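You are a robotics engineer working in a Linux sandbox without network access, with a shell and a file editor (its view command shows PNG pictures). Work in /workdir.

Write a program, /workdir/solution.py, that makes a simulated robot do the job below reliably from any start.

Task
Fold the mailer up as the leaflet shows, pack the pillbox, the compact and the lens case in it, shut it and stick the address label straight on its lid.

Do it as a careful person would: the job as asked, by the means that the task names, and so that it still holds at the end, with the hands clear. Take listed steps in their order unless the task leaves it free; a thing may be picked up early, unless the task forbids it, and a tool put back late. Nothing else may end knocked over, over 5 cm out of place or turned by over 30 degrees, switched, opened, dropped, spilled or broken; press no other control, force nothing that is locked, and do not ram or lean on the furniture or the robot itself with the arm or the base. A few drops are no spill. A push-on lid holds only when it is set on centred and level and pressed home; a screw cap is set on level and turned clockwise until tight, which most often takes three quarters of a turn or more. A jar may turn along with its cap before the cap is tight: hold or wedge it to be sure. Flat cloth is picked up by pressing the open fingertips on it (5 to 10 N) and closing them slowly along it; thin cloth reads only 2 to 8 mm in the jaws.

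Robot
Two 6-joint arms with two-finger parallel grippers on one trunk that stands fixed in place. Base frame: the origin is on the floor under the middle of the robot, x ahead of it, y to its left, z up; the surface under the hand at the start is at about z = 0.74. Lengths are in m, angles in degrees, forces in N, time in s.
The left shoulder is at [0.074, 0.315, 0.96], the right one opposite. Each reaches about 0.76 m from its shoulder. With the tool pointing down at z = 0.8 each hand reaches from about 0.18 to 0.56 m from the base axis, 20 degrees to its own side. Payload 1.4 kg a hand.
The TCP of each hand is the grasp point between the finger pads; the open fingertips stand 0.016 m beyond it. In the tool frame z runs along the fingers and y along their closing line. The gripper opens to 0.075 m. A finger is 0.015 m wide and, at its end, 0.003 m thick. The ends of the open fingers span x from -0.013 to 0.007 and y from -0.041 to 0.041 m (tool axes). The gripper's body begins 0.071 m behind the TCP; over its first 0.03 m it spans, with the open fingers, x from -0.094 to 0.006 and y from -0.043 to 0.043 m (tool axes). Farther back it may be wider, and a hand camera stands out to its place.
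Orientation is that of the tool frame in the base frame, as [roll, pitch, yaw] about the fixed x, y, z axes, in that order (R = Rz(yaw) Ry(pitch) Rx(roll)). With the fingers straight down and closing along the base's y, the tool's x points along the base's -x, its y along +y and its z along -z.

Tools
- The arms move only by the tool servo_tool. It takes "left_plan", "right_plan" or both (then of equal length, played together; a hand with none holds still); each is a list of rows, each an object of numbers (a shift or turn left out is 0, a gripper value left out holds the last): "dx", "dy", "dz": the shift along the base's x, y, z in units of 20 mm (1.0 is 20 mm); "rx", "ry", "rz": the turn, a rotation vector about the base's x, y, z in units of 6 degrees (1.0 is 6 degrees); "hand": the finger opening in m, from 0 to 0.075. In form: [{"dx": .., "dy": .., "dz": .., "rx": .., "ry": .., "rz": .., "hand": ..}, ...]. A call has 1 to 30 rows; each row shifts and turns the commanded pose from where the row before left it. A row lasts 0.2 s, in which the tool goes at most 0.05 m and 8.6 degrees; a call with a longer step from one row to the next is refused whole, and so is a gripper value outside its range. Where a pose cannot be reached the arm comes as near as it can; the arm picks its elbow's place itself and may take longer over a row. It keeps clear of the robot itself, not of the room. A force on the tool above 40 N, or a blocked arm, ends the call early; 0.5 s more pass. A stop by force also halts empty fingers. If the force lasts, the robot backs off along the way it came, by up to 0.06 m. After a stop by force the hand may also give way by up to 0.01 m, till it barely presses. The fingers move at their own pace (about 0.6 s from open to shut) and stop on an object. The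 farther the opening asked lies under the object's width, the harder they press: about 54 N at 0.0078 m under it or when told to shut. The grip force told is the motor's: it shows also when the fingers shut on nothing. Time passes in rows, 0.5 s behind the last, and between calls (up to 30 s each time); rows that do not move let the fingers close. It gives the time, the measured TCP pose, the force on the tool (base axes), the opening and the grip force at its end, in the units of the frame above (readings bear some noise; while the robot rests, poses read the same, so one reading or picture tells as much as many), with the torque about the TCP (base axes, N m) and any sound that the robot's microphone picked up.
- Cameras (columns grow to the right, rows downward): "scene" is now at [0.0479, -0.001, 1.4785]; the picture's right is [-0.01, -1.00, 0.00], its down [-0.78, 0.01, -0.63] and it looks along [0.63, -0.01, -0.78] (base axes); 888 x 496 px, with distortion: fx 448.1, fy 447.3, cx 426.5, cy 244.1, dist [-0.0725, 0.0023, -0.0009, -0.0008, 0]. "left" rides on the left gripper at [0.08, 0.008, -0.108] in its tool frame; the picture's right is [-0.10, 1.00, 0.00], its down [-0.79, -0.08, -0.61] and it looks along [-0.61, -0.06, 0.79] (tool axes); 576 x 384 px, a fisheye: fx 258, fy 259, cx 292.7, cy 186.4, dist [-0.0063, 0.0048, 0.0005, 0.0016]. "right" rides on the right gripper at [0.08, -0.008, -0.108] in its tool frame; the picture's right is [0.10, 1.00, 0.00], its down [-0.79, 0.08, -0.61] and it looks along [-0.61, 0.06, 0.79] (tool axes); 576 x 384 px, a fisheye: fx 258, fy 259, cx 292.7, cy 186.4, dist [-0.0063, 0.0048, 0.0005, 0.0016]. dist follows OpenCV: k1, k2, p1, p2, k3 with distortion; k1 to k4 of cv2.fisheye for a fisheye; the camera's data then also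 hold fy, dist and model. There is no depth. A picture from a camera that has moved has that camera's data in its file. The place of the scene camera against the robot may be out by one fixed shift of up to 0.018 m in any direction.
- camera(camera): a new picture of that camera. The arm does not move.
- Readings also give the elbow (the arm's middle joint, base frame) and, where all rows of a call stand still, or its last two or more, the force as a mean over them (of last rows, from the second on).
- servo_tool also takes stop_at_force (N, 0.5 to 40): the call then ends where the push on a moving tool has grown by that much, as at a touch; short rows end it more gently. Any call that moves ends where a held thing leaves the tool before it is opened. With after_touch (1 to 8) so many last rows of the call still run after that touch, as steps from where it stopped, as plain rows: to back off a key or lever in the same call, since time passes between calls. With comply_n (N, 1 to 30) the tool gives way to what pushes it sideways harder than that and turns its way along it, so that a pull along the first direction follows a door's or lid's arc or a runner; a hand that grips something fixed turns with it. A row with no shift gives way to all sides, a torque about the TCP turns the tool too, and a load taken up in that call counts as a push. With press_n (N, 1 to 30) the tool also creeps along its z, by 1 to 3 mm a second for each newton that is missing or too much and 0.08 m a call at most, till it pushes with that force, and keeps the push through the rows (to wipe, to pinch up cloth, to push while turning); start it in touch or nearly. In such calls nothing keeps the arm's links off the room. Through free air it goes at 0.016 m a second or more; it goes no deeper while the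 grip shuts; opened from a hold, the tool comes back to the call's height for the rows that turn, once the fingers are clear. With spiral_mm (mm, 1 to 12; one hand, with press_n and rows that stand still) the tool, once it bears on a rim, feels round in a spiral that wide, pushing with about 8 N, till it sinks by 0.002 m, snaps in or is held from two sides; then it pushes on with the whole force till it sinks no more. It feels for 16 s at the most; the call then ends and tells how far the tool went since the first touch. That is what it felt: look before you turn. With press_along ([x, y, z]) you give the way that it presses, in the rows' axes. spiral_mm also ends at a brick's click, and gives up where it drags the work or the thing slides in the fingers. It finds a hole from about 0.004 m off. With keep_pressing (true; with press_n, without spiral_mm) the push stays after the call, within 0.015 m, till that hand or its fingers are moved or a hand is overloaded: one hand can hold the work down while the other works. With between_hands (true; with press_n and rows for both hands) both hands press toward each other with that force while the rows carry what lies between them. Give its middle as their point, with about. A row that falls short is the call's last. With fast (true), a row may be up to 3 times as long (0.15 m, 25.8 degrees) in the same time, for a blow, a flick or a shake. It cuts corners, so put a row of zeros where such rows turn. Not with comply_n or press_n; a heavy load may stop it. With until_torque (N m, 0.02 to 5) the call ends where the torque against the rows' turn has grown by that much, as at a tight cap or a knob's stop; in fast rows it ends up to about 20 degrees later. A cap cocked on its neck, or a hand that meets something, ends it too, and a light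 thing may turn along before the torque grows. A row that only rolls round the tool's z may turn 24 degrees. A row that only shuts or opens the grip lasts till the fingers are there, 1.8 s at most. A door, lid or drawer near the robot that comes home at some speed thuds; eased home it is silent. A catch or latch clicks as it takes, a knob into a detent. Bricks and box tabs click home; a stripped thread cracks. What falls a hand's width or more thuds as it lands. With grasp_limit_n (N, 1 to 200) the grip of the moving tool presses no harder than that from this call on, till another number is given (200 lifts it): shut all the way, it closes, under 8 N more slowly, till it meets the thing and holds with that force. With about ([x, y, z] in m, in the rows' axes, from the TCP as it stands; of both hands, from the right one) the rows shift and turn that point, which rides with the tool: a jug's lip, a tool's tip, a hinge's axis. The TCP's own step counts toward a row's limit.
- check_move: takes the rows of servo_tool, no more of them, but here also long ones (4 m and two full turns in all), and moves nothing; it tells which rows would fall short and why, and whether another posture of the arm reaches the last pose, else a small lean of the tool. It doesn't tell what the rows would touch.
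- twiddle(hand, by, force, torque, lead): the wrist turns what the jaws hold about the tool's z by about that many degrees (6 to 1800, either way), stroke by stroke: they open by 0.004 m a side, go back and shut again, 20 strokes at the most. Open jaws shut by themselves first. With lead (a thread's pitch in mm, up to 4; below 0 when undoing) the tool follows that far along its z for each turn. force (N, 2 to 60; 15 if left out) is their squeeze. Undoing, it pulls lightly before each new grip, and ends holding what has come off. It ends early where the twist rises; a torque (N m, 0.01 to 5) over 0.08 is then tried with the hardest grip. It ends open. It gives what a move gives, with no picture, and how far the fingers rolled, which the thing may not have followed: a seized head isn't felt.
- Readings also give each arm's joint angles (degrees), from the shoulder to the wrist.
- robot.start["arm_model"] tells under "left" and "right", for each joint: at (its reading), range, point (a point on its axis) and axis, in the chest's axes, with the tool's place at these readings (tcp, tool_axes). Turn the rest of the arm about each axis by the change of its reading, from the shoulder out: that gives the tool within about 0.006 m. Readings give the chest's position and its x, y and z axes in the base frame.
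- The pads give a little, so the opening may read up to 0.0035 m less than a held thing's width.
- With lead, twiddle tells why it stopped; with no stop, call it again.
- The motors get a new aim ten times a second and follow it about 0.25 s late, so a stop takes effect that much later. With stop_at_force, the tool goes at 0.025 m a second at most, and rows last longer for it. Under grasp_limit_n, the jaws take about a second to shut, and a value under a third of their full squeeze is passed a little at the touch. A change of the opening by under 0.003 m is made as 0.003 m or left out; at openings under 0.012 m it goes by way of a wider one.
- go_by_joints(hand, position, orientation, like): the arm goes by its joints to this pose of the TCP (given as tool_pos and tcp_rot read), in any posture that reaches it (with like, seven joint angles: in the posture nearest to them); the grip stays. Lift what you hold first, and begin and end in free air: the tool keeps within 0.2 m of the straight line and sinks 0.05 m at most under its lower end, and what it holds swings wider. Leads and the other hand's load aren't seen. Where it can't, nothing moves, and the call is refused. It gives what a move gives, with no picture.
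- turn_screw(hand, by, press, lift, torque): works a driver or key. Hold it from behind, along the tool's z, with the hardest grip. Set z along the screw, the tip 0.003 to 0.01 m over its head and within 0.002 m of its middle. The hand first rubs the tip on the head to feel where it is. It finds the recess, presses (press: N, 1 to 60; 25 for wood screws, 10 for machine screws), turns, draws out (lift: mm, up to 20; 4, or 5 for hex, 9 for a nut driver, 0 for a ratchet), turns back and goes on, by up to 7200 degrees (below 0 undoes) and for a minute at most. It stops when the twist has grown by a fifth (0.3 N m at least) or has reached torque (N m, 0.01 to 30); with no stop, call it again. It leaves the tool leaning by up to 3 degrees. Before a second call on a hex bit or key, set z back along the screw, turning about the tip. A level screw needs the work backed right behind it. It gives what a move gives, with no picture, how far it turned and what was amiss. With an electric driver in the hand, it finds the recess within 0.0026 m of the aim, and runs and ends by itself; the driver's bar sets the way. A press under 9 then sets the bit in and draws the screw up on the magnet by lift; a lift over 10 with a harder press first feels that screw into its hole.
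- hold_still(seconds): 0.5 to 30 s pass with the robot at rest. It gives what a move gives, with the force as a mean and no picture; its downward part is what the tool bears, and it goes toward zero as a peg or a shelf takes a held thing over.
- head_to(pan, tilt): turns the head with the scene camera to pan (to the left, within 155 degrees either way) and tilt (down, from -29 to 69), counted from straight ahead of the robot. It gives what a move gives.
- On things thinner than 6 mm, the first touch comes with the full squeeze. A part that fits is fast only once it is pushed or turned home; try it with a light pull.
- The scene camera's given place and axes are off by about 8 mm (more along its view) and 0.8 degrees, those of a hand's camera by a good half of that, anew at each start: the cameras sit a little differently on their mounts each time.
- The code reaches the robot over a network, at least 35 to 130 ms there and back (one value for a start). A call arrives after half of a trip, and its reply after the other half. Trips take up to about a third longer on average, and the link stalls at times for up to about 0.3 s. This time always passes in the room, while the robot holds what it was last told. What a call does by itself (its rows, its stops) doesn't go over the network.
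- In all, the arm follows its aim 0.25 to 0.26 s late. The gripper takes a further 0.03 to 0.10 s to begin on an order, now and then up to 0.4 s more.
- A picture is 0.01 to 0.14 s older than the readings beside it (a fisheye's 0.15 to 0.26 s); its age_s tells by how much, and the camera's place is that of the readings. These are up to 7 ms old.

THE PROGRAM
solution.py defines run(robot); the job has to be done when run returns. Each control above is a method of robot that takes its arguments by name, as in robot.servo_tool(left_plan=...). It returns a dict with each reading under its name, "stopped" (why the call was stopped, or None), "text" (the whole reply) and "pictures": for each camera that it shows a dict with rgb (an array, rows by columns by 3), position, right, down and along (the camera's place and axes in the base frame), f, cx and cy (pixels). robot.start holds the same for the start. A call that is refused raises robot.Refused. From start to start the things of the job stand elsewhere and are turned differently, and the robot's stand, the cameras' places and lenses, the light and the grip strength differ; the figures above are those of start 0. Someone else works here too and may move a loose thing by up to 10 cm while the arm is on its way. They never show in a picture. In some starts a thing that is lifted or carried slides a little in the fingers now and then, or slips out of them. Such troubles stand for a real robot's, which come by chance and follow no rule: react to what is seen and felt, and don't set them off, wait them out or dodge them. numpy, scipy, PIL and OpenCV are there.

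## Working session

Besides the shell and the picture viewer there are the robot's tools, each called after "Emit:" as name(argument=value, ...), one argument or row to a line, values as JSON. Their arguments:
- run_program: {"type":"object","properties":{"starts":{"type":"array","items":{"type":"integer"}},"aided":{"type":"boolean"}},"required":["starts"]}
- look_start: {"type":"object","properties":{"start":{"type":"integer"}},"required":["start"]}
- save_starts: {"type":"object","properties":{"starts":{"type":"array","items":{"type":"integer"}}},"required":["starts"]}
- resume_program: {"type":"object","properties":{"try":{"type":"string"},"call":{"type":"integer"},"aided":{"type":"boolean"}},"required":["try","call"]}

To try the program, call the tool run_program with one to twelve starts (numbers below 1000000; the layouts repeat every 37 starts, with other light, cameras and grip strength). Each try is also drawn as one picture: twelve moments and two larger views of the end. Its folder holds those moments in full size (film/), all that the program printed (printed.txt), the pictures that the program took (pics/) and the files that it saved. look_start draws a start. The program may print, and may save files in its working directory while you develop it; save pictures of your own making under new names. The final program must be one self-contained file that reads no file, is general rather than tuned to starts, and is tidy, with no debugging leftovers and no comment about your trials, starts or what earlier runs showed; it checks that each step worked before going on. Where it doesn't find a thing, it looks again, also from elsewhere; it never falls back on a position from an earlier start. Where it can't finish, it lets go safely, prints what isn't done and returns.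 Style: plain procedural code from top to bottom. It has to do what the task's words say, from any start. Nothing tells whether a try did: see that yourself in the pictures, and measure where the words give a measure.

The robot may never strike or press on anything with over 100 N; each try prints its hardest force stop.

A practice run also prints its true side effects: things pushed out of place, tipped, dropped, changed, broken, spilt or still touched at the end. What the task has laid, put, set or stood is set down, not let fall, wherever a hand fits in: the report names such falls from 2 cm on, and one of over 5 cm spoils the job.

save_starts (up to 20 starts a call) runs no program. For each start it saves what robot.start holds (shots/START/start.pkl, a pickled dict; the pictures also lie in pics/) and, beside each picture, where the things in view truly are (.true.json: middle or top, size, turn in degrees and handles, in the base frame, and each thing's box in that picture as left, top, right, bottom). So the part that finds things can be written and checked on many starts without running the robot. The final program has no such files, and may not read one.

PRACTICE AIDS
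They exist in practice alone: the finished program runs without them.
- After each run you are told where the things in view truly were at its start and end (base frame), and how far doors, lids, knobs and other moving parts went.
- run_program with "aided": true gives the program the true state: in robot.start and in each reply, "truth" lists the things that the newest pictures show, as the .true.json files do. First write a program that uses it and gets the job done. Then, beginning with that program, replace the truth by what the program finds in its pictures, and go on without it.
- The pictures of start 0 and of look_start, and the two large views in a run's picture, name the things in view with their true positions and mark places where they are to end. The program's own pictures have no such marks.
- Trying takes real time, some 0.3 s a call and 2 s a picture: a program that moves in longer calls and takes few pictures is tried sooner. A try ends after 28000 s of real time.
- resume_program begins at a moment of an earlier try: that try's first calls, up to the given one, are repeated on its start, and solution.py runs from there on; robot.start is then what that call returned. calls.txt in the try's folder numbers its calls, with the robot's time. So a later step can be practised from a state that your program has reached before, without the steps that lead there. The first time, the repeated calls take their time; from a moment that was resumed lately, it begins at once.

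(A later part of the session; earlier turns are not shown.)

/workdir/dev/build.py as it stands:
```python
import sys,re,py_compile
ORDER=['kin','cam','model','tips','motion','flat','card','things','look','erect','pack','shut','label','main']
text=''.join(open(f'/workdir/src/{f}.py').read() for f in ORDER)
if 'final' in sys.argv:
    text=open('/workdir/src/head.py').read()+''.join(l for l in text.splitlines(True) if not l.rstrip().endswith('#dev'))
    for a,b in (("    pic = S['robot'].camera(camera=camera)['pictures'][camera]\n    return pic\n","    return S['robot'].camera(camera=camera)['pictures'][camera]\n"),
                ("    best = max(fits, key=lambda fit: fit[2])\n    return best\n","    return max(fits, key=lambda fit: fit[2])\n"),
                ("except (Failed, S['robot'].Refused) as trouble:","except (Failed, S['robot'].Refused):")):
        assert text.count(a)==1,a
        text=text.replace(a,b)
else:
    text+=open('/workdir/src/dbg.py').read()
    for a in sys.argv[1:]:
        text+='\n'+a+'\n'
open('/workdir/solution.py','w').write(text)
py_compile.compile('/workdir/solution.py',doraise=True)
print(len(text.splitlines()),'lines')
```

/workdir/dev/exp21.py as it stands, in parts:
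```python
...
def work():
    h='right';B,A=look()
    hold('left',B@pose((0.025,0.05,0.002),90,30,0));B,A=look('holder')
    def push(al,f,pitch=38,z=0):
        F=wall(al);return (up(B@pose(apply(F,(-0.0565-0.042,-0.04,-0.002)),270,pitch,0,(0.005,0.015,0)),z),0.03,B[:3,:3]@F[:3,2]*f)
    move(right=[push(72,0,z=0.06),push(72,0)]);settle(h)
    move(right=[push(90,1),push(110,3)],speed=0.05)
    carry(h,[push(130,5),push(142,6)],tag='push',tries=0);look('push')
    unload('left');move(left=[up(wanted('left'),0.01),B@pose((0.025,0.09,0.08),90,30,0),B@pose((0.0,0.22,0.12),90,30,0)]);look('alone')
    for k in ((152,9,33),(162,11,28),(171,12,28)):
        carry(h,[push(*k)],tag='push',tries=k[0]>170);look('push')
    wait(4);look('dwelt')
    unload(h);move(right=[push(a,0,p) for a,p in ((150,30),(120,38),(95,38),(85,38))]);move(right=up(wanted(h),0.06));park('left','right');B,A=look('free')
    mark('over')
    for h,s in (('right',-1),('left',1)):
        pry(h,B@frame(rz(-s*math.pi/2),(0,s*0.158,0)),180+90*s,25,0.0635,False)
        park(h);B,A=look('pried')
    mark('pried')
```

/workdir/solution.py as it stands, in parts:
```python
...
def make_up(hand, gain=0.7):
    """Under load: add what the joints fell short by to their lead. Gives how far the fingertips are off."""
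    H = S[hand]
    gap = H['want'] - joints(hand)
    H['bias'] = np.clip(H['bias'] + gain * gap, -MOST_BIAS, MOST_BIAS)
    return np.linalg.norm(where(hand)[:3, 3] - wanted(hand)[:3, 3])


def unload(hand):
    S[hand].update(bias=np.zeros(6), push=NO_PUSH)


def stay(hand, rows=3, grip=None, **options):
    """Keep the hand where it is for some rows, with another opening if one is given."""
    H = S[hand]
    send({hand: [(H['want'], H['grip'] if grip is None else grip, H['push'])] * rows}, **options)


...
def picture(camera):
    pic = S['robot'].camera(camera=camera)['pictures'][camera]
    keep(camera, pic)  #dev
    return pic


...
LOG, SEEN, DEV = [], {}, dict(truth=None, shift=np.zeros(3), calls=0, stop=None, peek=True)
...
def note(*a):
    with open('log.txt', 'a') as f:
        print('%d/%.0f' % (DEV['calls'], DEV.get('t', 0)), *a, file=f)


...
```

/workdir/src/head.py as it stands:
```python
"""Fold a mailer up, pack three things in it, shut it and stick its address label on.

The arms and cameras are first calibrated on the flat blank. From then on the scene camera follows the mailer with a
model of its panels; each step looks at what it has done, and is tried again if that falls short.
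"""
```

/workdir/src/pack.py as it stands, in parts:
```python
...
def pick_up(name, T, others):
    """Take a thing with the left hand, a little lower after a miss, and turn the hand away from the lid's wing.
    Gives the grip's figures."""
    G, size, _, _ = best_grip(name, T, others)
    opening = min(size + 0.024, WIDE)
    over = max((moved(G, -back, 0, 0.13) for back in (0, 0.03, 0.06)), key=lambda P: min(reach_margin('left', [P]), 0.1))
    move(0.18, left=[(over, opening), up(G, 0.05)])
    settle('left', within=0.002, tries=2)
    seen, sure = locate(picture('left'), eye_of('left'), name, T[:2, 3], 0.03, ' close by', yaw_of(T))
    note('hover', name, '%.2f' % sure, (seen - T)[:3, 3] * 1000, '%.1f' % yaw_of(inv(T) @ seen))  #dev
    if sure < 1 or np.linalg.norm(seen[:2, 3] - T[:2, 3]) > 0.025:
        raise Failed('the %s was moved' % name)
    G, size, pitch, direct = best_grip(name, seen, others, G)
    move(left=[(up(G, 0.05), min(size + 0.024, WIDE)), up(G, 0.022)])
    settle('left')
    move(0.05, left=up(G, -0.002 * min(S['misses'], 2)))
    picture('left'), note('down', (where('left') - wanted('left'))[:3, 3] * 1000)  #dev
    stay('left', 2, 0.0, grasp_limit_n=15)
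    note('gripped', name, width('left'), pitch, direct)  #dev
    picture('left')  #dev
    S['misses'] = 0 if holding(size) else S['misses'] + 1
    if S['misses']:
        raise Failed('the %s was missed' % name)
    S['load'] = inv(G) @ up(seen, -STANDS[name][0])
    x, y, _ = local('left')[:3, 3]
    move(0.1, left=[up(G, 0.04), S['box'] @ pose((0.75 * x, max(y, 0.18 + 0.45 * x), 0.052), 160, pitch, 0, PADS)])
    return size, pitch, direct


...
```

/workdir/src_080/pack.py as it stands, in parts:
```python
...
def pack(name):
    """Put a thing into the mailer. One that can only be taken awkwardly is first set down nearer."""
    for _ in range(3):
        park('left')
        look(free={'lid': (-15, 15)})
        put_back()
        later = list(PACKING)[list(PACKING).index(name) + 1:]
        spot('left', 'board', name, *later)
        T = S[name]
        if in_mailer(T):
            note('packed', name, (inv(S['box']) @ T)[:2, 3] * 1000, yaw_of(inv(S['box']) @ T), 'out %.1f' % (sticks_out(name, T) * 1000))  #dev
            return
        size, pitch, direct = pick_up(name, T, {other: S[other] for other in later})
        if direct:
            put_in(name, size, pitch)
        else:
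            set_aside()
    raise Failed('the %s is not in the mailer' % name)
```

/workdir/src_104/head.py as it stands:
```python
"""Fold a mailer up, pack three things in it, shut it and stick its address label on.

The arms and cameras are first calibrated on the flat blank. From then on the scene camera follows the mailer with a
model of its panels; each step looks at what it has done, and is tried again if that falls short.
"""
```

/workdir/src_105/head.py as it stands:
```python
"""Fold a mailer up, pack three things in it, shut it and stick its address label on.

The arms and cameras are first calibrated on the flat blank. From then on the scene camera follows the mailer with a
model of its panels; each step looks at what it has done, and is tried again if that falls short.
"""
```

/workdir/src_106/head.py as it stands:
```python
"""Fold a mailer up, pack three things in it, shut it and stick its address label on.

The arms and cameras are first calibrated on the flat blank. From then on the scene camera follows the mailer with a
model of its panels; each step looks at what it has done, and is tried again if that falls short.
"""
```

Emit:
run_program(
  starts=[1137,1140,1143],
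  aided=true,
)

```text
start 1137: the program ran to its end; ended at 983 s after 596 calls; force stops 1, the hardest at 40 N; side effects: none; picture: runs/108_start1137/film.png
truly, at the start (base frame, m): mailer middle [0.439, 0.109, 0.741], turned -76.0 degrees; pillbox middle [0.543, 0.363, 0.759], turned 81.0 degrees; mailer inside top [0.443, 0.109, 0.743], turned -76.0 degrees; compact middle [0.622, 0.35, 0.758], turned 81.0 degrees; lens case middle [0.701, 0.337, 0.758], turned 81.0 degrees; address label middle [0.558, -0.338, 0.815], turned -119.0 degrees; mailer right front ear middle [0.381, -0.019, 0.741], turned to -0.0 degrees (shut 90.0, open 0.0); mailer front wall middle [0.354, 0.088, 0.741], turned to -0.0 degrees (shut 90.0, open 0.0); mailer right outer wall middle [0.467, -0.008, 0.741], turned to -0.0 degrees (shut 90.0, open 0.0); mailer right wall top middle [0.475, -0.042, 0.741], turned to 0.0 degrees (shut 90.0, open 0.0); mailer right inner wall middle [0.484, -0.075, 0.741], turned to 0.0 degrees (shut 90.0, open 0.0); mailer left front ear middle [0.329, 0.195, 0.741], turned to -0.0 degrees (shut 90.0, open 0.0); mailer right back ear middle [0.549, 0.022, 0.741], turned to 0.0 degrees (shut 90.0, open 0.0); mailer back wall middle [0.525, 0.129, 0.741], turned to -0.0 degrees (shut 90.0, open 0.0); mailer left outer wall middle [0.41, 0.225, 0.741], turned to -0.0 degrees (shut 90.0, open 0.0); mailer left inner wall middle [0.394, 0.292, 0.741], turned to 0.0 degrees (shut 90.0, open 0.0)
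truly, at the end (base frame, m): mailer middle [0.422, 0.027, 0.741], turned -90.0 degrees; pillbox middle [0.458, 0.026, 0.752], turned -92.0 degrees; mailer inside top [0.426, 0.027, 0.743], turned -90.0 degrees; compact middle [0.403, 0.06, 0.751], turned 93.0 degrees; lens case middle [0.407, -0.004, 0.751], turned -91.0 degrees; address label middle [0.558, -0.338, 0.815], turned -119.0 degrees; mailer left lid wing middle [0.481, 0.127, 0.86], turned to -0.2 degrees (shut 90.0, open 0.0); label feeder middle [0.591, -0.356, 0.777], turned -119.0 degrees; mailer left wall top middle [0.422, 0.112, 0.805], turned to 87.1 degrees (shut 90.0, open 0.0); mailer right lid wing middle [0.48, -0.073, 0.86], turned to -1.4 degrees (shut 90.0, open 0.0); mailer left outer wall middle [0.422, 0.116, 0.773], turned to 89.6 degrees (shut 90.0, open 0.0); mailer left inner wall middle [0.422, 0.108, 0.774], turned to 92.3 degrees (shut 90.0, open 0.0); mailer right wall top middle [0.421, -0.058, 0.805], turned to 86.5 degrees (shut 90.0, open 0.0); mailer tuck flap middle [0.483, 0.027, 0.942], turned to 0.1 degrees (shut 90.0, open 0.0); mailer right outer wall middle [0.421, -0.061, 0.773], turned to 89.6 degrees (shut 90.0, open 0.0); mailer right inner wall middle [0.421, -0.054, 0.774], turned to 92.8 degrees (shut 90.0, open 0.0)
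truly, parts that move: mailer right front ear turns from 90 (shut) to 0 (open) degrees: -0 at the start, -76.5 to 167.2 on the way, 89.5 at the end; mailer front wall turns from 90 (shut) to 0 (open) degrees: -0 at the start, -42.9 to 160.5 on the way, 89.3 at the end; mailer right outer wall turns from 90 (shut) to 0 (open) degrees: -0 at the start, -2.2 to 90.4 on the way, 89.6 at the end; mailer right wall top turns from 90 (shut) to 0 (open) degrees: 0 at the start, -0.1 to 88.6 on the way, 86.5 at the end; mailer right inner wall turns from 90 (shut) to 0 (open) degrees: 0 at the start, 0 to 131.3 on the way, 92.8 at the end; mailer left front ear turns from 90 (shut) to 0 (open) degrees: -0 at the start, -76.5 to 167.5 on the way, 89.5 at the end; mailer right back ear turns from 90 (shut) to 0 (open) degrees: 0 at the start, -1 to 161.9 on the way, 89.5 at the end; mailer back wall turns from 90 (shut) to 0 (open) degrees: -0 at the start, -0.3 to 121.5 on the way, 89.5 at the end

start 1140: the program ran to its end; ended at 958 s after 578 calls; force stops 0; side effects: none; picture: runs/108_start1140/film.png
truly, at the start (base frame, m): mailer middle [0.437, 0.011, 0.741], turned -103.0 degrees; pillbox middle [0.65, 0.249, 0.759], turned -167.0 degrees; mailer inside top [0.441, 0.01, 0.743], turned -103.0 degrees; compact middle [0.632, 0.327, 0.758], turned -167.0 degrees; lens case middle [0.613, 0.405, 0.758], turned -167.0 degrees; address label middle [0.429, -0.353, 0.815], turned -90.0 degrees; label feeder middle [0.467, -0.353, 0.777], turned -90.0 degrees; mailer left front ear middle [0.377, 0.137, 0.741], turned to -0.0 degrees (shut 90.0, open 0.0); mailer left inner wall middle [0.479, 0.196, 0.741], turned to 0.0 degrees (shut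 90.0, open 0.0); mailer left wall top middle [0.471, 0.162, 0.741], turned to 0.0 degrees (shut 90.0, open 0.0); mailer left outer wall middle [0.463, 0.128, 0.741], turned to -0.0 degrees (shut 90.0, open 0.0); mailer front wall middle [0.352, 0.03, 0.741], turned to 0.0 degrees (shut 90.0, open 0.0); mailer left back ear middle [0.546, 0.099, 0.741], turned to 0.0 degrees (shut 90.0, open 0.0); mailer right inner wall middle [0.396, -0.173, 0.741], turned to 0.0 degrees (shut 90.0, open 0.0); mailer right front ear middle [0.328, -0.077, 0.741], turned to -0.0 degrees (shut 90.0, open 0.0); lost property board middle [0.631, 0.332, 0.745], turned -167.0 degrees
truly, at the end (base frame, m): mailer middle [0.447, 0.001, 0.741], turned -90.0 degrees; pillbox middle [0.485, -0.001, 0.752], turned 90.0 degrees; mailer inside top [0.451, 0.001, 0.743], turned -90.0 degrees; compact middle [0.442, 0.033, 0.751], turned -151.0 degrees; lens case middle [0.434, -0.028, 0.751], turned 90.0 degrees; address label middle [0.429, -0.353, 0.815], turned -90.0 degrees; label feeder middle [0.467, -0.353, 0.777], turned -90.0 degrees; mailer left lid wing middle [0.506, 0.102, 0.86], turned to -1.2 degrees (shut 90.0, open 0.0); mailer left wall top middle [0.447, 0.086, 0.805], turned to 87.3 degrees (shut 90.0, open 0.0); mailer right lid wing middle [0.507, -0.099, 0.86], turned to -0.2 degrees (shut 90.0, open 0.0); mailer right wall top middle [0.448, -0.084, 0.805], turned to 85.8 degrees (shut 90.0, open 0.0); mailer left outer wall middle [0.447, 0.089, 0.773], turned to 89.6 degrees (shut 90.0, open 0.0); mailer left inner wall middle [0.447, 0.082, 0.774], turned to 92.1 degrees (shut 90.0, open 0.0); mailer right front ear middle [0.416, -0.084, 0.772], turned to 89.5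 degrees (shut 90.0, open 0.0); mailer right outer wall middle [0.448, -0.088, 0.773], turned to 89.6 degrees (shut 90.0, open 0.0); lost property board middle [0.631, 0.332, 0.745], turned -167.0 degrees
truly, parts that move: mailer left front ear turns from 90 (shut) to 0 (open) degrees: -0 at the start, -29.1 to 161.7 on the way, 89.5 at the end; mailer left inner wall turns from 90 (shut) to 0 (open) degrees: 0 at the start, -0.2 to 137.3 on the way, 92.1 at the end; mailer left wall top turns from 90 (shut) to 0 (open) degrees: 0 at the start, -0.1 to 88.3 on the way, 87.3 at the end; mailer left outer wall turns from 90 (shut) to 0 (open) degrees: -0 at the start, -1.8 to 90.5 on the way, 89.6 at the end; mailer front wall turns from 90 (shut) to 0 (open) degrees: 0 at the start, -38.8 to 147.4 on the way, 89.4 at the end; mailer left back ear turns from 90 (shut) to 0 (open) degrees: 0 at the start, -0.1 to 159.7 on the way, 89.5 at the end; mailer right inner wall turns from 90 (shut) to 0 (open) degrees: 0 at the start, 0 to 125.6 on the way, 93.5 at the end; mailer right front ear turns from 90 (shut) to 0 (open) degrees: -0 at the start, -29.1 to 165.7 on the way, 89.5 at the end

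start 1143: the program ran to its end; ended at 1006 s after 610 calls; force stops 1, the hardest at 40 N; side effects: none; picture: runs/108_start1143/film.png
truly, at the start (base frame, m): mailer middle [0.439, 0.04, 0.741], turned -73.0 degrees; pillbox middle [0.448, 0.436, 0.759], turned 113.0 degrees; mailer inside top [0.443, 0.042, 0.743], turned -73.0 degrees; compact middle [0.521, 0.467, 0.758], turned 113.0 degrees; lens case middle [0.595, 0.498, 0.758], turned 113.0 degrees; address label middle [0.438, -0.31, 0.815], turned -128.0 degrees; label feeder middle [0.468, -0.334, 0.777], turned -128.0 degrees; mailer right front ear middle [0.388, -0.09, 0.741], turned to -0.0 degrees (shut 90.0, open 0.0); mailer right inner wall middle [0.493, -0.141, 0.741], turned to 0.0 degrees (shut 90.0, open 0.0); mailer right wall top middle [0.484, -0.108, 0.741], turned to 0.0 degrees (shut 90.0, open 0.0); lost property board middle [0.526, 0.469, 0.745], turned 113.0 degrees; mailer right outer wall middle [0.474, -0.074, 0.741], turned to -0.0 degrees (shut 90.0, open 0.0); mailer left inner wall middle [0.384, 0.222, 0.741], turned to 0.0 degrees (shut 90.0, open 0.0)
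truly, at the end (base frame, m): mailer middle [0.415, 0.056, 0.741], turned -89.0 degrees; pillbox middle [0.449, 0.057, 0.752], turned -92.0 degrees; mailer inside top [0.419, 0.056, 0.743], turned -89.0 degrees; compact middle [0.404, 0.085, 0.751], turned 128.0 degrees; lens case middle [0.402, 0.026, 0.751], turned -88.0 degrees; address label middle [0.438, -0.31, 0.815], turned -128.0 degrees; label feeder middle [0.468, -0.334, 0.777], turned -128.0 degrees; mailer left lid wing middle [0.474, 0.157, 0.86], turned to -1.1 degrees (shut 90.0, open 0.0); mailer left wall top middle [0.415, 0.141, 0.805], turned to 87.4 degrees (shut 90.0, open 0.0); lost property board middle [0.526, 0.469, 0.745], turned 113.0 degrees; mailer left outer wall middle [0.414, 0.144, 0.773], turned to 89.6 degrees (shut 90.0, open 0.0); mailer left inner wall middle [0.415, 0.137, 0.774], turned to 91.9 degrees (shut 90.0, open 0.0); mailer tuck flap middle [0.477, 0.056, 0.942], turned to -0.2 degrees (shut 90.0, open 0.0); mailer lid middle [0.475, 0.056, 0.859], turned to -1.3 degrees (shut 90.0, open 0.0); mailer front wall middle [0.359, 0.055, 0.773], turned to 89.4 degrees (shut 90.0, open 0.0); mailer right lid wing middle [0.475, -0.044, 0.86], turned to 0.8 degrees (shut 90.0, open 0.0)
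truly, parts that move: mailer right front ear turns from 90 (shut) to 0 (open) degrees: -0 at the start, -76.7 to 167 on the way, 89.5 at the end; mailer right inner wall turns from 90 (shut) to 0 (open) degrees: 0 at the start, -0.1 to 131 on the way, 93.9 at the end; mailer right wall top turns from 90 (shut) to 0 (open) degrees: 0 at the start, -0.1 to 87.7 on the way, 85.4 at the end; mailer right outer wall turns from 90 (shut) to 0 (open) degrees: -0 at the start, -2 to 90.4 on the way, 89.6 at the end; mailer left inner wall turns from 90 (shut) to 0 (open) degrees: 0 at the start, 0 to 138.6 on the way, 91.9 at the end; mailer left wall top turns from 90 (shut) to 0 (open) degrees: 0 at the start, -0.2 to 88.3 on the way, 87.4 at the end; mailer left outer wall turns from 90 (shut) to 0 (open) degrees: -0 at the start, -2 to 90.5 on the way, 89.6 at the end; mailer left front ear turns from 90 (shut) to 0 (open) degrees: -0 at the start, -76.7 to 166.7 on the way, 89.5 at the end
```

```bash
cd /workdir && python3 dev/build.py final && python3 dev/lint.py | head -3; for d in runs/108*; do echo == $d; grep -E "hover|down|gripped|TROUBLE|SAID stopped" $d/log.txt | grep -v "held thing" | cut -c1-130; done
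```

```text
2056 lines
unused top ['run']
dups []
never passed make_rim step
== runs/108_start1137
89/168 SAID stopped in row 8 (left hand): the force on the tool passed its limit at 40 N (the readings are from after the stop); t
450/781 hover pillbox 2.16 [-3.  5.  0.] 1.0
455/786 down [-0.2  0.3  1.9]
456/788 gripped pillbox 0.0318 26 True
484/834 hover compact 2.43 [5. 0. 0.] 0.0
491/842 down [ 0.1 -0.2  2.9]
492/844 gripped compact 0.055 26 True
521/885 hover lens case 0.25 [ 14. -34.   0.] -4.0
521/885 TROUBLE the lens case was moved
543/911 hover lens case 2.05 [ 4. -1.  0.] -3.0
550/919 down [2.  1.1 5.6]
551/921 gripped lens case 0.0612 32 False
567/945 hover lens case 3.30 [1. 0. 0.] 2.0
574/952 down [ 1.5 -1.   0.9]
575/955 gripped lens case 0.0293 26 True
== runs/108_start1140
476/813 hover pillbox 1.90 [3. 1. 0.] 0.5
483/820 down [3.7 0.1 6.1]
484/823 gripped pillbox 0.0317 26 True
514/868 hover compact 2.38 [-5.  4.  0.] 0.0
521/876 down [ 0.3 -0.   0. ]
522/878 gripped compact 0.0548 26 True
548/915 hover lens case 2.05 [-4.  1.  0.] 1.0
555/923 down [0.7 0.4 3.1]
556/926 gripped lens case 0.0245 26 True
== runs/108_start1143
75/122 SAID stopped in row 1 (left hand): the force on the tool passed its limit at 40 N (the readings are from after the stop); t
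482/827 hover pillbox 1.92 [-5.  2.  0.] 0.0
489/834 down [-0.6  1.1 -1.1]
490/836 gripped pillbox 0.0316 26 True
518/882 hover compact 2.46 [3. 8. 0.] 0.0
525/889 down [0.9 0.9 1.4]
526/892 gripped compact 0.0548 26 True
555/931 hover lens case 2.32 [-1.  6.  0.] 4.0
562/939 down [2.  0.2 4.2]
563/941 gripped lens case 0.0611 26 False
581/968 hover lens case 3.25 [0. 0. 0.] -0.5
588/975 down [ 2.7 -0.1  0.5]
589/978 gripped lens case 0.0293 26 True
```

```bash
cd /workdir && python3 - <<'E'
def sub(f,a,b):
    p='/workdir/src/'+f; s=open(p).read(); assert s.count(a)==1,(f,a,s.count(a)); open(p,'w').write(s.replace(a,b))
sub('pack.py',"    picture('left'), note('down',","    for _ in range(3):\n        if make_up('left') < 0.0018:\n            break\n        stay('left', 2)\n    note('down',")
sub('pack.py',"    picture('left')  #dev\n","    unload('left')\n")
E
python3 dev/build.py final && python3 dev/lint.py | grep -v "never passed"; sed -n '/^def pick_up/,/^def let_go/p' solution.py; grep -c "#dev\|DEV\|note(\|truth" solution.py
```

```text
2061 lines
unused top ['run']
dups []
[(120, 28), (130, 1), (135, 0), (140, 0), (150, 0)]
def pick_up(name, T, others):
    """Take a thing with the left hand, a little lower after a miss, and turn the hand away from the lid's wing.
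    Gives the grip's figures."""
    G, size, _, _ = best_grip(name, T, others)
    opening = min(size + 0.024, WIDE)
    over = max((moved(G, -back, 0, 0.13) for back in (0, 0.03, 0.06)), key=lambda P: min(reach_margin('left', [P]), 0.1))
    move(0.18, left=[(over, opening), up(G, 0.05)])
    settle('left', within=0.002, tries=2)
    seen, sure = locate(picture('left'), eye_of('left'), name, T[:2, 3], 0.03, ' close by', yaw_of(T))
    if sure < 1 or np.linalg.norm(seen[:2, 3] - T[:2, 3]) > 0.025:
        raise Failed('the %s was moved' % name)
    G, size, pitch, direct = best_grip(name, seen, others, G)
    move(left=[(up(G, 0.05), min(size + 0.024, WIDE)), up(G, 0.022)])
    settle('left')
    move(0.05, left=up(G, -0.002 * min(S['misses'], 2)))
    for _ in range(3):
        if make_up('left') < 0.0018:
            break
        stay('left', 2)
    stay('left', 2, 0.0, grasp_limit_n=15)
    unload('left')
    S['misses'] = 0 if holding(size) else S['misses'] + 1
    if S['misses']:
        raise Failed('the %s was missed' % name)
    S['load'] = inv(G) @ up(seen, -STANDS[name][0])
    x, y, _ = local('left')[:3, 3]
    move(0.1, left=[up(G, 0.04), S['box'] @ pose((0.75 * x, max(y, 0.18 + 0.45 * x), 0.052), 160, pitch, 0, PADS)])
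    return size, pitch, direct


def let_go(opening):
0
```

Emit:
run_program(
  starts=[1174,1177,1180,1183,1155,1154,1121,1112,1122,1125,1128,1131],
  aided=false,
)

```text
start 1174: the program ran to its end; ended at 1149 s after 678 calls; force stops 2, the hardest at 40 N; side effects: none; picture: runs/109_start1174/film.png
truly, at the start (base frame, m): mailer middle [0.439, 0.108, 0.741], turned -76.0 degrees; pillbox middle [0.543, 0.363, 0.759], turned 81.0 degrees; mailer inside top [0.443, 0.109, 0.743], turned -76.0 degrees; compact middle [0.622, 0.35, 0.758], turned 81.0 degrees; lens case middle [0.701, 0.337, 0.758], turned 81.0 degrees; address label middle [0.558, -0.338, 0.815], turned -119.0 degrees; mailer right front ear middle [0.381, -0.019, 0.741], turned to -0.0 degrees (shut 90.0, open 0.0); mailer front wall middle [0.354, 0.088, 0.741], turned to -0.0 degrees (shut 90.0, open 0.0); mailer right outer wall middle [0.467, -0.008, 0.741], turned to -0.0 degrees (shut 90.0, open 0.0); mailer right wall top middle [0.475, -0.042, 0.741], turned to 0.0 degrees (shut 90.0, open 0.0); mailer right inner wall middle [0.484, -0.075, 0.741], turned to 0.0 degrees (shut 90.0, open 0.0); mailer left front ear middle [0.329, 0.195, 0.741], turned to -0.0 degrees (shut 90.0, open 0.0); mailer right back ear middle [0.549, 0.022, 0.741], turned to 0.0 degrees (shut 90.0, open 0.0); mailer left outer wall middle [0.411, 0.225, 0.741], turned to -0.0 degrees (shut 90.0, open 0.0); mailer back wall middle [0.525, 0.129, 0.741], turned to -0.0 degrees (shut 90.0, open 0.0); mailer left inner wall middle [0.394, 0.292, 0.741], turned to 0.0 degrees (shut 90.0, open 0.0)
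truly, at the end (base frame, m): mailer middle [0.413, 0.023, 0.741], turned -88.0 degrees; pillbox middle [0.444, 0.023, 0.752], turned -92.0 degrees; mailer inside top [0.417, 0.023, 0.743], turned -88.0 degrees; compact middle [0.396, 0.055, 0.751], turned 96.0 degrees; lens case middle [0.702, 0.337, 0.758], turned 81.0 degrees; address label middle [0.558, -0.338, 0.815], turned -119.0 degrees; mailer left lid wing middle [0.467, 0.125, 0.86], turned to 0.1 degrees (shut 90.0, open 0.0); label feeder middle [0.591, -0.357, 0.777], turned -119.0 degrees; mailer left wall top middle [0.411, 0.108, 0.805], turned to 87.4 degrees (shut 90.0, open 0.0); mailer right lid wing middle [0.474, -0.076, 0.86], turned to -1.2 degrees (shut 90.0, open 0.0); mailer left outer wall middle [0.411, 0.111, 0.773], turned to 89.6 degrees (shut 90.0, open 0.0); mailer right wall top middle [0.416, -0.062, 0.805], turned to 86.4 degrees (shut 90.0, open 0.0); mailer left inner wall middle [0.411, 0.104, 0.774], turned to 91.9 degrees (shut 90.0, open 0.0); mailer right outer wall middle [0.416, -0.066, 0.773], turned to 89.6 degrees (shut 90.0, open 0.0); mailer tuck flap middle [0.47, 0.025, 0.942], turned to 0.1 degrees (shut 90.0, open 0.0); mailer right inner wall middle [0.416, -0.058, 0.774], turned to 92.9 degrees (shut 90.0, open 0.0)
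truly, parts that move: mailer right front ear turns from 90 (shut) to 0 (open) degrees: -0 at the start, -75.4 to 169.2 on the way, 89.6 at the end; mailer front wall turns from 90 (shut) to 0 (open) degrees: -0 at the start, -43.1 to 160.2 on the way, 89.4 at the end; mailer right outer wall turns from 90 (shut) to 0 (open) degrees: -0 at the start, -2.1 to 90.5 on the way, 89.6 at the end; mailer right wall top turns from 90 (shut) to 0 (open) degrees: 0 at the start, -0.1 to 88.7 on the way, 86.4 at the end; mailer right inner wall turns from 90 (shut) to 0 (open) degrees: 0 at the start, 0 to 134.3 on the way, 92.9 at the end; mailer left front ear turns from 90 (shut) to 0 (open) degrees: -0 at the start, -75.4 to 166 on the way, 89.5 at the end; mailer right back ear turns from 90 (shut) to 0 (open) degrees: 0 at the start, -0.8 to 163.5 on the way, 89.5 at the end; mailer left outer wall turns from 90 (shut) to 0 (open) degrees: -0 at the start, -1.9 to 90.5 on the way, 89.6 at the end
Stopped at packing the compact: the compact is not to be seen.
Not done: packing the compact, packing the lens case, folding the left wing in, folding the right wing in, shutting the lid, sticking the label on.

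start 1177: the program ran to its end; ended at 953 s after 545 calls; force stops 0; side effects: none; picture: runs/109_start1177/film.png
truly, at the start (base frame, m): mailer middle [0.437, 0.011, 0.741], turned -103.0 degrees; pillbox middle [0.65, 0.249, 0.759], turned -167.0 degrees; mailer inside top [0.441, 0.01, 0.743], turned -103.0 degrees; compact middle [0.632, 0.327, 0.758], turned -167.0 degrees; lens case middle [0.613, 0.405, 0.758], turned -167.0 degrees; address label middle [0.429, -0.353, 0.815], turned -90.0 degrees; mailer right front ear middle [0.329, -0.077, 0.741], turned to -0.0 degrees (shut 90.0, open 0.0); mailer front wall middle [0.352, 0.03, 0.741], turned to 0.0 degrees (shut 90.0, open 0.0); mailer right outer wall middle [0.411, -0.106, 0.741], turned to -0.0 degrees (shut 90.0, open 0.0); mailer right wall top middle [0.403, -0.14, 0.741], turned to 0.0 degrees (shut 90.0, open 0.0); mailer right inner wall middle [0.396, -0.173, 0.741], turned to 0.0 degrees (shut 90.0, open 0.0); mailer left front ear middle [0.377, 0.137, 0.741], turned to -0.0 degrees (shut 90.0, open 0.0); mailer right back ear middle [0.498, -0.115, 0.741], turned to 0.0 degrees (shut 90.0, open 0.0); mailer back wall middle [0.523, -0.008, 0.741], turned to -0.0 degrees (shut 90.0, open 0.0); mailer left outer wall middle [0.463, 0.128, 0.741], turned to -0.0 degrees (shut 90.0, open 0.0); mailer left wall top middle [0.471, 0.162, 0.741], turned to 0.0 degrees (shut 90.0, open 0.0)
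truly, at the end (base frame, m): mailer middle [0.435, -0.001, 0.741], turned -88.0 degrees; pillbox middle [0.652, 0.26, 0.759], turned -167.0 degrees; mailer inside top [0.439, -0.001, 0.743], turned -88.0 degrees; compact middle [0.632, 0.327, 0.758], turned -167.0 degrees; lens case middle [0.614, 0.405, 0.758], turned -167.0 degrees; address label middle [0.429, -0.353, 0.815], turned -90.0 degrees; label feeder middle [0.467, -0.353, 0.777], turned -90.0 degrees; mailer left lid wing middle [0.49, 0.101, 0.86], turned to -1.0 degrees (shut 90.0, open 0.0); mailer right lid wing middle [0.496, -0.1, 0.86], turned to -0.1 degrees (shut 90.0, open 0.0); mailer left wall top middle [0.432, 0.084, 0.805], turned to 87.2 degrees (shut 90.0, open 0.0); mailer right wall top middle [0.438, -0.087, 0.805], turned to 87.0 degrees (shut 90.0, open 0.0); mailer left outer wall middle [0.432, 0.087, 0.773], turned to 89.6 degrees (shut 90.0, open 0.0); mailer left inner wall middle [0.432, 0.08, 0.774], turned to 92.1 degrees (shut 90.0, open 0.0); mailer right outer wall middle [0.438, -0.09, 0.773], turned to 89.6 degrees (shut 90.0, open 0.0); mailer right inner wall middle [0.438, -0.083, 0.774], turned to 92.3 degrees (shut 90.0, open 0.0); mailer tuck flap middle [0.495, 0.001, 0.942], turned to 0.1 degrees (shut 90.0, open 0.0)
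truly, parts that move: mailer right front ear turns from 90 (shut) to 0 (open) degrees: -0 at the start, -73.5 to 166.4 on the way, 89.5 at the end; mailer front wall turns from 90 (shut) to 0 (open) degrees: 0 at the start, -40.2 to 159.7 on the way, 88.2 at the end; mailer right outer wall turns from 90 (shut) to 0 (open) degrees: -0 at the start, -1.7 to 90.4 on the way, 89.6 at the end; mailer right wall top turns from 90 (shut) to 0 (open) degrees: 0 at the start, -0.1 to 89.2 on the way, 87 at the end; mailer right inner wall turns from 90 (shut) to 0 (open) degrees: 0 at the start, 0 to 129.8 on the way, 92.3 at the end; mailer left front ear turns from 90 (shut) to 0 (open) degrees: -0 at the start, -73.5 to 163.1 on the way, 89.5 at the end; mailer right back ear turns from 90 (shut) to 0 (open) degrees: 0 at the start, -0.1 to 161.8 on the way, 89.5 at the end; mailer back wall turns from 90 (shut) to 0 (open) degrees: -0 at the start, -0.2 to 113.6 on the way, 89.6 at the end
Stopped at packing the pillbox: the pillbox was missed.
Not done: packing the pillbox, packing the compact, packing the lens case, folding the left wing in, folding the right wing in, shutting the lid, sticking the label on.

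start 1180: the program ran to its end; ended at 1455 s after 858 calls; force stops 0; side effects: none; picture: runs/109_start1180/film.png
truly, at the start (base frame, m): mailer middle [0.439, 0.04, 0.741], turned -73.0 degrees; pillbox middle [0.448, 0.436, 0.759], turned 113.0 degrees; mailer inside top [0.443, 0.042, 0.743], turned -73.0 degrees; compact middle [0.521, 0.467, 0.758], turned 113.0 degrees; lens case middle [0.595, 0.498, 0.758], turned 113.0 degrees; address label middle [0.438, -0.31, 0.815], turned -128.0 degrees; label feeder middle [0.468, -0.334, 0.777], turned -128.0 degrees; mailer right front ear middle [0.388, -0.09, 0.741], turned to -0.0 degrees (shut 90.0, open 0.0); mailer right inner wall middle [0.493, -0.141, 0.741], turned to 0.0 degrees (shut 90.0, open 0.0); lost property board middle [0.526, 0.469, 0.745], turned 113.0 degrees; mailer right wall top middle [0.484, -0.108, 0.741], turned to 0.0 degrees (shut 90.0, open 0.0); mailer right outer wall middle [0.474, -0.074, 0.741], turned to -0.0 degrees (shut 90.0, open 0.0)
truly, at the end (base frame, m): mailer middle [0.431, 0.059, 0.741], turned -88.0 degrees; pillbox middle [0.463, 0.054, 0.752], turned 87.0 degrees; lens case middle [0.416, 0.026, 0.751], turned -87.0 degrees; address label middle [0.435, 0.042, 0.806], turned -88.0 degrees; label feeder middle [0.468, -0.334, 0.777], turned -128.0 degrees; mailer left wall top middle [0.428, 0.144, 0.805], turned to 87.1 degrees (shut 90.0, open 0.0); lost property board middle [0.524, 0.468, 0.745], turned 113.0 degrees; mailer left outer wall middle [0.428, 0.147, 0.773], turned to 89.6 degrees (shut 90.0, open 0.0); mailer left lid wing middle [0.429, 0.134, 0.781], turned to 93.3 degrees (shut 90.0, open 0.0);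 mailer left inner wall middle [0.428, 0.14, 0.774], turned to 92.3 degrees (shut 90.0, open 0.0); mailer lid middle [0.431, 0.059, 0.804], turned to 89.9 degrees (shut 90.0, open 0.0); mailer tuck flap middle [0.377, 0.057, 0.775], turned to 89.8 degrees (shut 90.0, open 0.0); mailer front wall middle [0.374, 0.057, 0.773], turned to 89.4 degrees (shut 90.0, open 0.0)
truly, parts that move: mailer right front ear turns from 90 (shut) to 0 (open) degrees: -0 at the start, -76.7 to 170.5 on the way, 89.5 at the end; mailer right inner wall turns from 90 (shut) to 0 (open) degrees: 0 at the start, 0 to 131.3 on the way, 92.6 at the end; mailer right wall top turns from 90 (shut) to 0 (open) degrees: 0 at the start, -0.1 to 88.8 on the way, 86.8 at the end; mailer right outer wall turns from 90 (shut) to 0 (open) degrees: -0 at the start, -1.8 to 90.6 on the way, 89.6 at the end; mailer left inner wall turns from 90 (shut) to 0 (open) degrees: 0 at the start, 0 to 131.8 on the way, 92.3 at the end; mailer left wall top turns from 90 (shut) to 0 (open) degrees: 0 at the start, -0.1 to 88.1 on the way, 87.1 at the end; mailer left outer wall turns from 90 (shut) to 0 (open) degrees: -0 at the start, -1.8 to 90.4 on the way, 89.6 at the end; mailer left front ear turns from 90 (shut) to 0 (open) degrees: -0 at the start, -76.7 to 162 on the way, 89.5 at the end
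The mailer is packed, shut and labelled.

start 1183: the program ran to its end; ended at 1539 s after 882 calls; force stops 0; side effects: none; picture: runs/109_start1183/film.png
truly, at the start (base frame, m): mailer middle [0.459, 0.001, 0.741], turned -35.0 degrees; pillbox middle [0.491, 0.332, 0.759], turned 90.0 degrees; mailer inside top [0.461, 0.004, 0.743], turned -35.0 degrees; compact middle [0.571, 0.332, 0.758], turned 90.0 degrees; lens case middle [0.651, 0.332, 0.758], turned 90.0 degrees; address label middle [0.431, -0.405, 0.815], turned -112.0 degrees; mailer left front ear middle [0.319, -0.007, 0.741], turned to -0.0 degrees (shut 90.0, open 0.0); mailer front wall middle [0.409, -0.071, 0.741], turned to 0.0 degrees (shut 90.0, open 0.0); mailer left outer wall middle [0.361, 0.07, 0.741], turned to -0.0 degrees (shut 90.0, open 0.0); mailer left wall top middle [0.333, 0.09, 0.741], turned to 0.0 degrees (shut 90.0, open 0.0); mailer left inner wall middle [0.305, 0.11, 0.741], turned to 0.0 degrees (shut 90.0, open 0.0); mailer right front ear middle [0.499, -0.133, 0.741], turned to -0.0 degrees (shut 90.0, open 0.0); mailer left back ear middle [0.419, 0.135, 0.741], turned to 0.0 degrees (shut 90.0, open 0.0); mailer back wall middle [0.51, 0.073, 0.741], turned to -0.0 degrees (shut 90.0, open 0.0); mailer right outer wall middle [0.557, -0.068, 0.741], turned to -0.0 degrees (shut 90.0, open 0.0); mailer right wall top middle [0.586, -0.089, 0.741], turned to 0.0 degrees (shut 90.0, open 0.0)
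truly, at the end (base frame, m): mailer middle [0.426, 0.008, 0.741], turned -89.0 degrees; pillbox middle [0.462, 0.0, 0.752], turned 88.0 degrees; lens case middle [0.412, -0.023, 0.751], turned -88.0 degrees; address label middle [0.43, -0.009, 0.804], turned -90.0 degrees; label feeder middle [0.466, -0.42, 0.777], turned -112.0 degrees; mailer right wall top middle [0.429, -0.077, 0.805], turned to 85.4 degrees (shut 90.0, open 0.0); mailer left wall top middle [0.424, 0.093, 0.805], turned to 86.7 degrees (shut 90.0, open 0.0); mailer right outer wall middle [0.429, -0.08, 0.773], turned to 89.6 degrees (shut 90.0, open 0.0); mailer right inner wall middle [0.428, -0.073, 0.774], turned to 93.9 degrees (shut 90.0, open 0.0); mailer right lid wing middle [0.429, -0.068, 0.779], turned to 91.5 degrees (shut 90.0, open 0.0); lost property board middle [0.576, 0.332, 0.745], turned 90.0 degrees; mailer left outer wall middle [0.424, 0.097, 0.773], turned to 89.6 degrees (shut 90.0, open 0.0); mailer left inner wall middle [0.424, 0.089, 0.774], turned to 92.6 degrees (shut 90.0, open 0.0); mailer left lid wing middle [0.426, 0.084, 0.779], turned to 93.2 degrees (shut 90.0, open 0.0)
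truly, parts that move: mailer left front ear turns from 90 (shut) to 0 (open) degrees: -0 at the start, -75.1 to 165 on the way, 89.5 at the end; mailer front wall turns from 90 (shut) to 0 (open) degrees: 0 at the start, -39.9 to 160.1 on the way, 89.4 at the end; mailer left outer wall turns from 90 (shut) to 0 (open) degrees: -0 at the start, -2 to 90.5 on the way, 89.6 at the end; mailer left wall top turns from 90 (shut) to 0 (open) degrees: 0 at the start, -0.1 to 87.9 on the way, 86.7 at the end; mailer left inner wall turns from 90 (shut) to 0 (open) degrees: 0 at the start, 0 to 137.3 on the way, 92.6 at the end; mailer right front ear turns from 90 (shut) to 0 (open) degrees: -0 at the start, -75.1 to 169.1 on the way, 89.5 at the end; mailer left back ear turns from 90 (shut) to 0 (open) degrees: 0 at the start, -0.1 to 162.1 on the way, 90.2 at the end; mailer back wall turns from 90 (shut) to 0 (open) degrees: -0 at the start, -0.1 to 116.8 on the way, 90.9 at the end
The mailer is packed, shut and labelled.

start 1155: the program ran to its end; ended at 1343 s after 728 calls; force stops 0; side effects: none; picture: runs/109_start1155/film.png
truly, at the start (base frame, m): mailer middle [0.451, 0.025, 0.741], turned -104.0 degrees; pillbox middle [0.613, 0.478, 0.759], turned 16.0 degrees; mailer inside top [0.455, 0.024, 0.743], turned -104.0 degrees; compact middle [0.635, 0.401, 0.758], turned 16.0 degrees; lens case middle [0.657, 0.324, 0.758], turned 16.0 degrees; address label middle [0.535, -0.304, 0.815], turned -102.0 degrees; mailer right inner wall middle [0.404, -0.159, 0.741], turned to 0.0 degrees (shut 90.0, open 0.0); label feeder middle [0.572, -0.312, 0.777], turned -102.0 degrees; mailer right wall top middle [0.413, -0.125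, 0.741], turned to 0.0 degrees (shut 90.0, open 0.0); mailer right outer wall middle [0.421, -0.092, 0.741], turned to -0.0 degrees (shut 90.0, open 0.0); mailer right front ear middle [0.34, -0.061, 0.741], turned to -0.0 degrees (shut 90.0, open 0.0); mailer right back ear middle [0.508, -0.103, 0.741], turned to 0.0 degrees (shut 90.0, open 0.0)
truly, at the end (base frame, m): lens case middle [0.408, 0.028, 0.751], turned -89.0 degrees; address label middle [0.428, 0.041, 0.805], turned -88.0 degrees; mailer left wall top middle [0.421, 0.14, 0.805], turned to 86.9 degrees (shut 90.0, open 0.0); label feeder middle [0.572, -0.312, 0.777], turned -102.0 degrees; mailer left outer wall middle [0.421, 0.143, 0.773], turned to 89.6 degrees (shut 90.0, open 0.0); mailer left inner wall middle [0.421, 0.136, 0.774], turned to 92.4 degrees (shut 90.0, open 0.0); mailer lid middle [0.422, 0.055, 0.803], turned to 90.1 degrees (shut 90.0, open 0.0); mailer tuck flap middle [0.368, 0.054, 0.774], turned to 89.6 degrees (shut 90.0, open 0.0); mailer front wall middle [0.365, 0.054, 0.773], turned to 89.4 degrees (shut 90.0, open 0.0)
truly, parts that move: mailer right inner wall turns from 90 (shut) to 0 (open) degrees: 0 at the start, 0 to 131.8 on the way, 93.2 at the end; mailer right wall top turns from 90 (shut) to 0 (open) degrees: 0 at the start, -0.1 to 88.2 on the way, 86.1 at the end; mailer right outer wall turns from 90 (shut) to 0 (open) degrees: -0 at the start, -2.5 to 90.6 on the way, 89.6 at the end; mailer right front ear turns from 90 (shut) to 0 (open) degrees: -0 at the start, -74.6 to 168 on the way, 89.5 at the end; mailer right back ear turns from 90 (shut) to 0 (open) degrees: 0 at the start, -0.2 to 163 on the way, 89.5 at the end; mailer left front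 ear turns from 90 (shut) to 0 (open) degrees: -0 at the start, -74.6 to 163.4 on the way, 89.5 at the end; mailer left inner wall turns from 90 (shut) to 0 (open) degrees: 0 at the start, 0 to 136.1 on the way, 92.4 at the end; mailer left wall top turns from 90 (shut) to 0 (open) degrees: 0 at the start, -0.1 to 87.9 on the way, 86.9 at the end
The mailer is packed, shut and labelled.

start 1154: the program ran to its end; ended at 1295 s after 726 calls; force stops 1, the hardest at 40 N; side effects: none; picture: runs/109_start1154/film.png
truly, at the start (base frame, m): mailer middle [0.45, -0.112, 0.741], turned -117.0 degrees; pillbox middle [0.629, 0.223, 0.759], turned -167.0 degrees; mailer inside top [0.454, -0.114, 0.743], turned -117.0 degrees; compact middle [0.611, 0.301, 0.758], turned -167.0 degrees; lens case middle [0.593, 0.379, 0.758], turned -167.0 degrees; address label middle [0.465, -0.418, 0.815], turned -115.0 degrees; mailer right inner wall middle [0.363, -0.28, 0.741], turned to 0.0 degrees (shut 90.0, open 0.0); label feeder middle [0.499, -0.434, 0.777], turned -115.0 degrees; mailer right wall top middle [0.379, -0.249, 0.741], turned to 0.0 degrees (shut 90.0, open 0.0); mailer right outer wall middle [0.395, -0.219, 0.741], turned to -0.0 degrees (shut 90.0, open 0.0); mailer right front ear middle [0.323, -0.17, 0.741], turned to -0.0 degrees (shut 90.0, open 0.0); mailer right back ear middle [0.477, -0.249, 0.741], turned to 0.0 degrees (shut 90.0, open 0.0); mailer right lid wing middle [0.559, -0.281, 0.741], turned to 0.0 degrees (shut 90.0, open 0.0)
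truly, at the end (base frame, m): lens case middle [0.4, -0.035, 0.751], turned 86.0 degrees; address label middle [0.421, -0.023, 0.806], turned -94.0 degrees; label feeder middle [0.499, -0.434, 0.777], turned -115.0 degrees; mailer left wall top middle [0.425, 0.076, 0.805], turned to 86.0 degrees (shut 90.0, open 0.0); mailer right wall top middle [0.415, -0.095, 0.805], turned to 86.7 degrees (shut 90.0, open 0.0); mailer left outer wall middle [0.425, 0.079, 0.773], turned to 89.6 degrees (shut 90.0, open 0.0); mailer right outer wall middle [0.415, -0.098, 0.773], turned to 89.6 degrees (shut 90.0, open 0.0); mailer left inner wall middle [0.425, 0.072, 0.774], turned to 93.3 degrees (shut 90.0, open 0.0); lost property board middle [0.611, 0.306, 0.745], turned -167.0 degrees; mailer right lid wing middle [0.415, -0.086, 0.781], turned to 91.9 degrees (shut 90.0, open 0.0); mailer right inner wall middle [0.415, -0.091, 0.774], turned to 92.7 degrees (shut 90.0, open 0.0)
truly, parts that move: mailer right inner wall turns from 90 (shut) to 0 (open) degrees: 0 at the start, 0 to 129.8 on the way, 92.7 at the end; mailer right wall top turns from 90 (shut) to 0 (open) degrees: 0 at the start, -0.1 to 89.2 on the way, 86.7 at the end; mailer right outer wall turns from 90 (shut) to 0 (open) degrees: -0 at the start, -2 to 90.5 on the way, 89.6 at the end; mailer right front ear turns from 90 (shut) to 0 (open) degrees: -0 at the start, -75.4 to 167.3 on the way, 89.5 at the end; mailer right back ear turns from 90 (shut) to 0 (open) degrees: 0 at the start, 0 to 159.3 on the way, 89.5 at the end; mailer right lid wing turns from 90 (shut) to 0 (open) degrees: 0 at the start, -1.5 to 164 on the way, 91.9 at the end; mailer left front ear turns from 90 (shut) to 0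 (open) degrees: -0 at the start, -75.4 to 164.2 on the way, 89.5 at the end; mailer front wall turns from 90 (shut) to 0 (open) degrees: 0 at the start, -39 to 160.2 on the way, 89.4 at the end
The mailer is packed, shut and labelled.

start 1121: the program ran to its end; ended at 1464 s after 868 calls; force stops 0; side effects: none; picture: runs/109_start1121/film.png
truly, at the start (base frame, m): mailer middle [0.475, -0.061, 0.741], turned -106.0 degrees; pillbox middle [0.504, 0.367, 0.759], turned 117.0 degrees; mailer inside top [0.479, -0.062, 0.743], turned -106.0 degrees; compact middle [0.575, 0.403, 0.758], turned 117.0 degrees; lens case middle [0.646, 0.439, 0.758], turned 117.0 degrees; address label middle [0.546, -0.36, 0.815], turned -78.0 degrees; mailer right inner wall middle [0.425, -0.243, 0.741], turned to 0.0 degrees (shut 90.0, open 0.0); mailer right wall top middle [0.434, -0.21, 0.741], turned to 0.0 degrees (shut 90.0, open 0.0); label feeder middle [0.583, -0.352, 0.777], turned -78.0 degrees; mailer right front ear middle [0.362, -0.144, 0.741], turned to -0.0 degrees (shut 90.0, open 0.0); mailer right outer wall middle [0.443, -0.176, 0.741], turned to -0.0 degrees (shut 90.0, open 0.0); lost property board middle [0.58, 0.405, 0.745], turned 117.0 degrees; mailer right back ear middle [0.529, -0.19, 0.741], turned to 0.0 degrees (shut 90.0, open 0.0)
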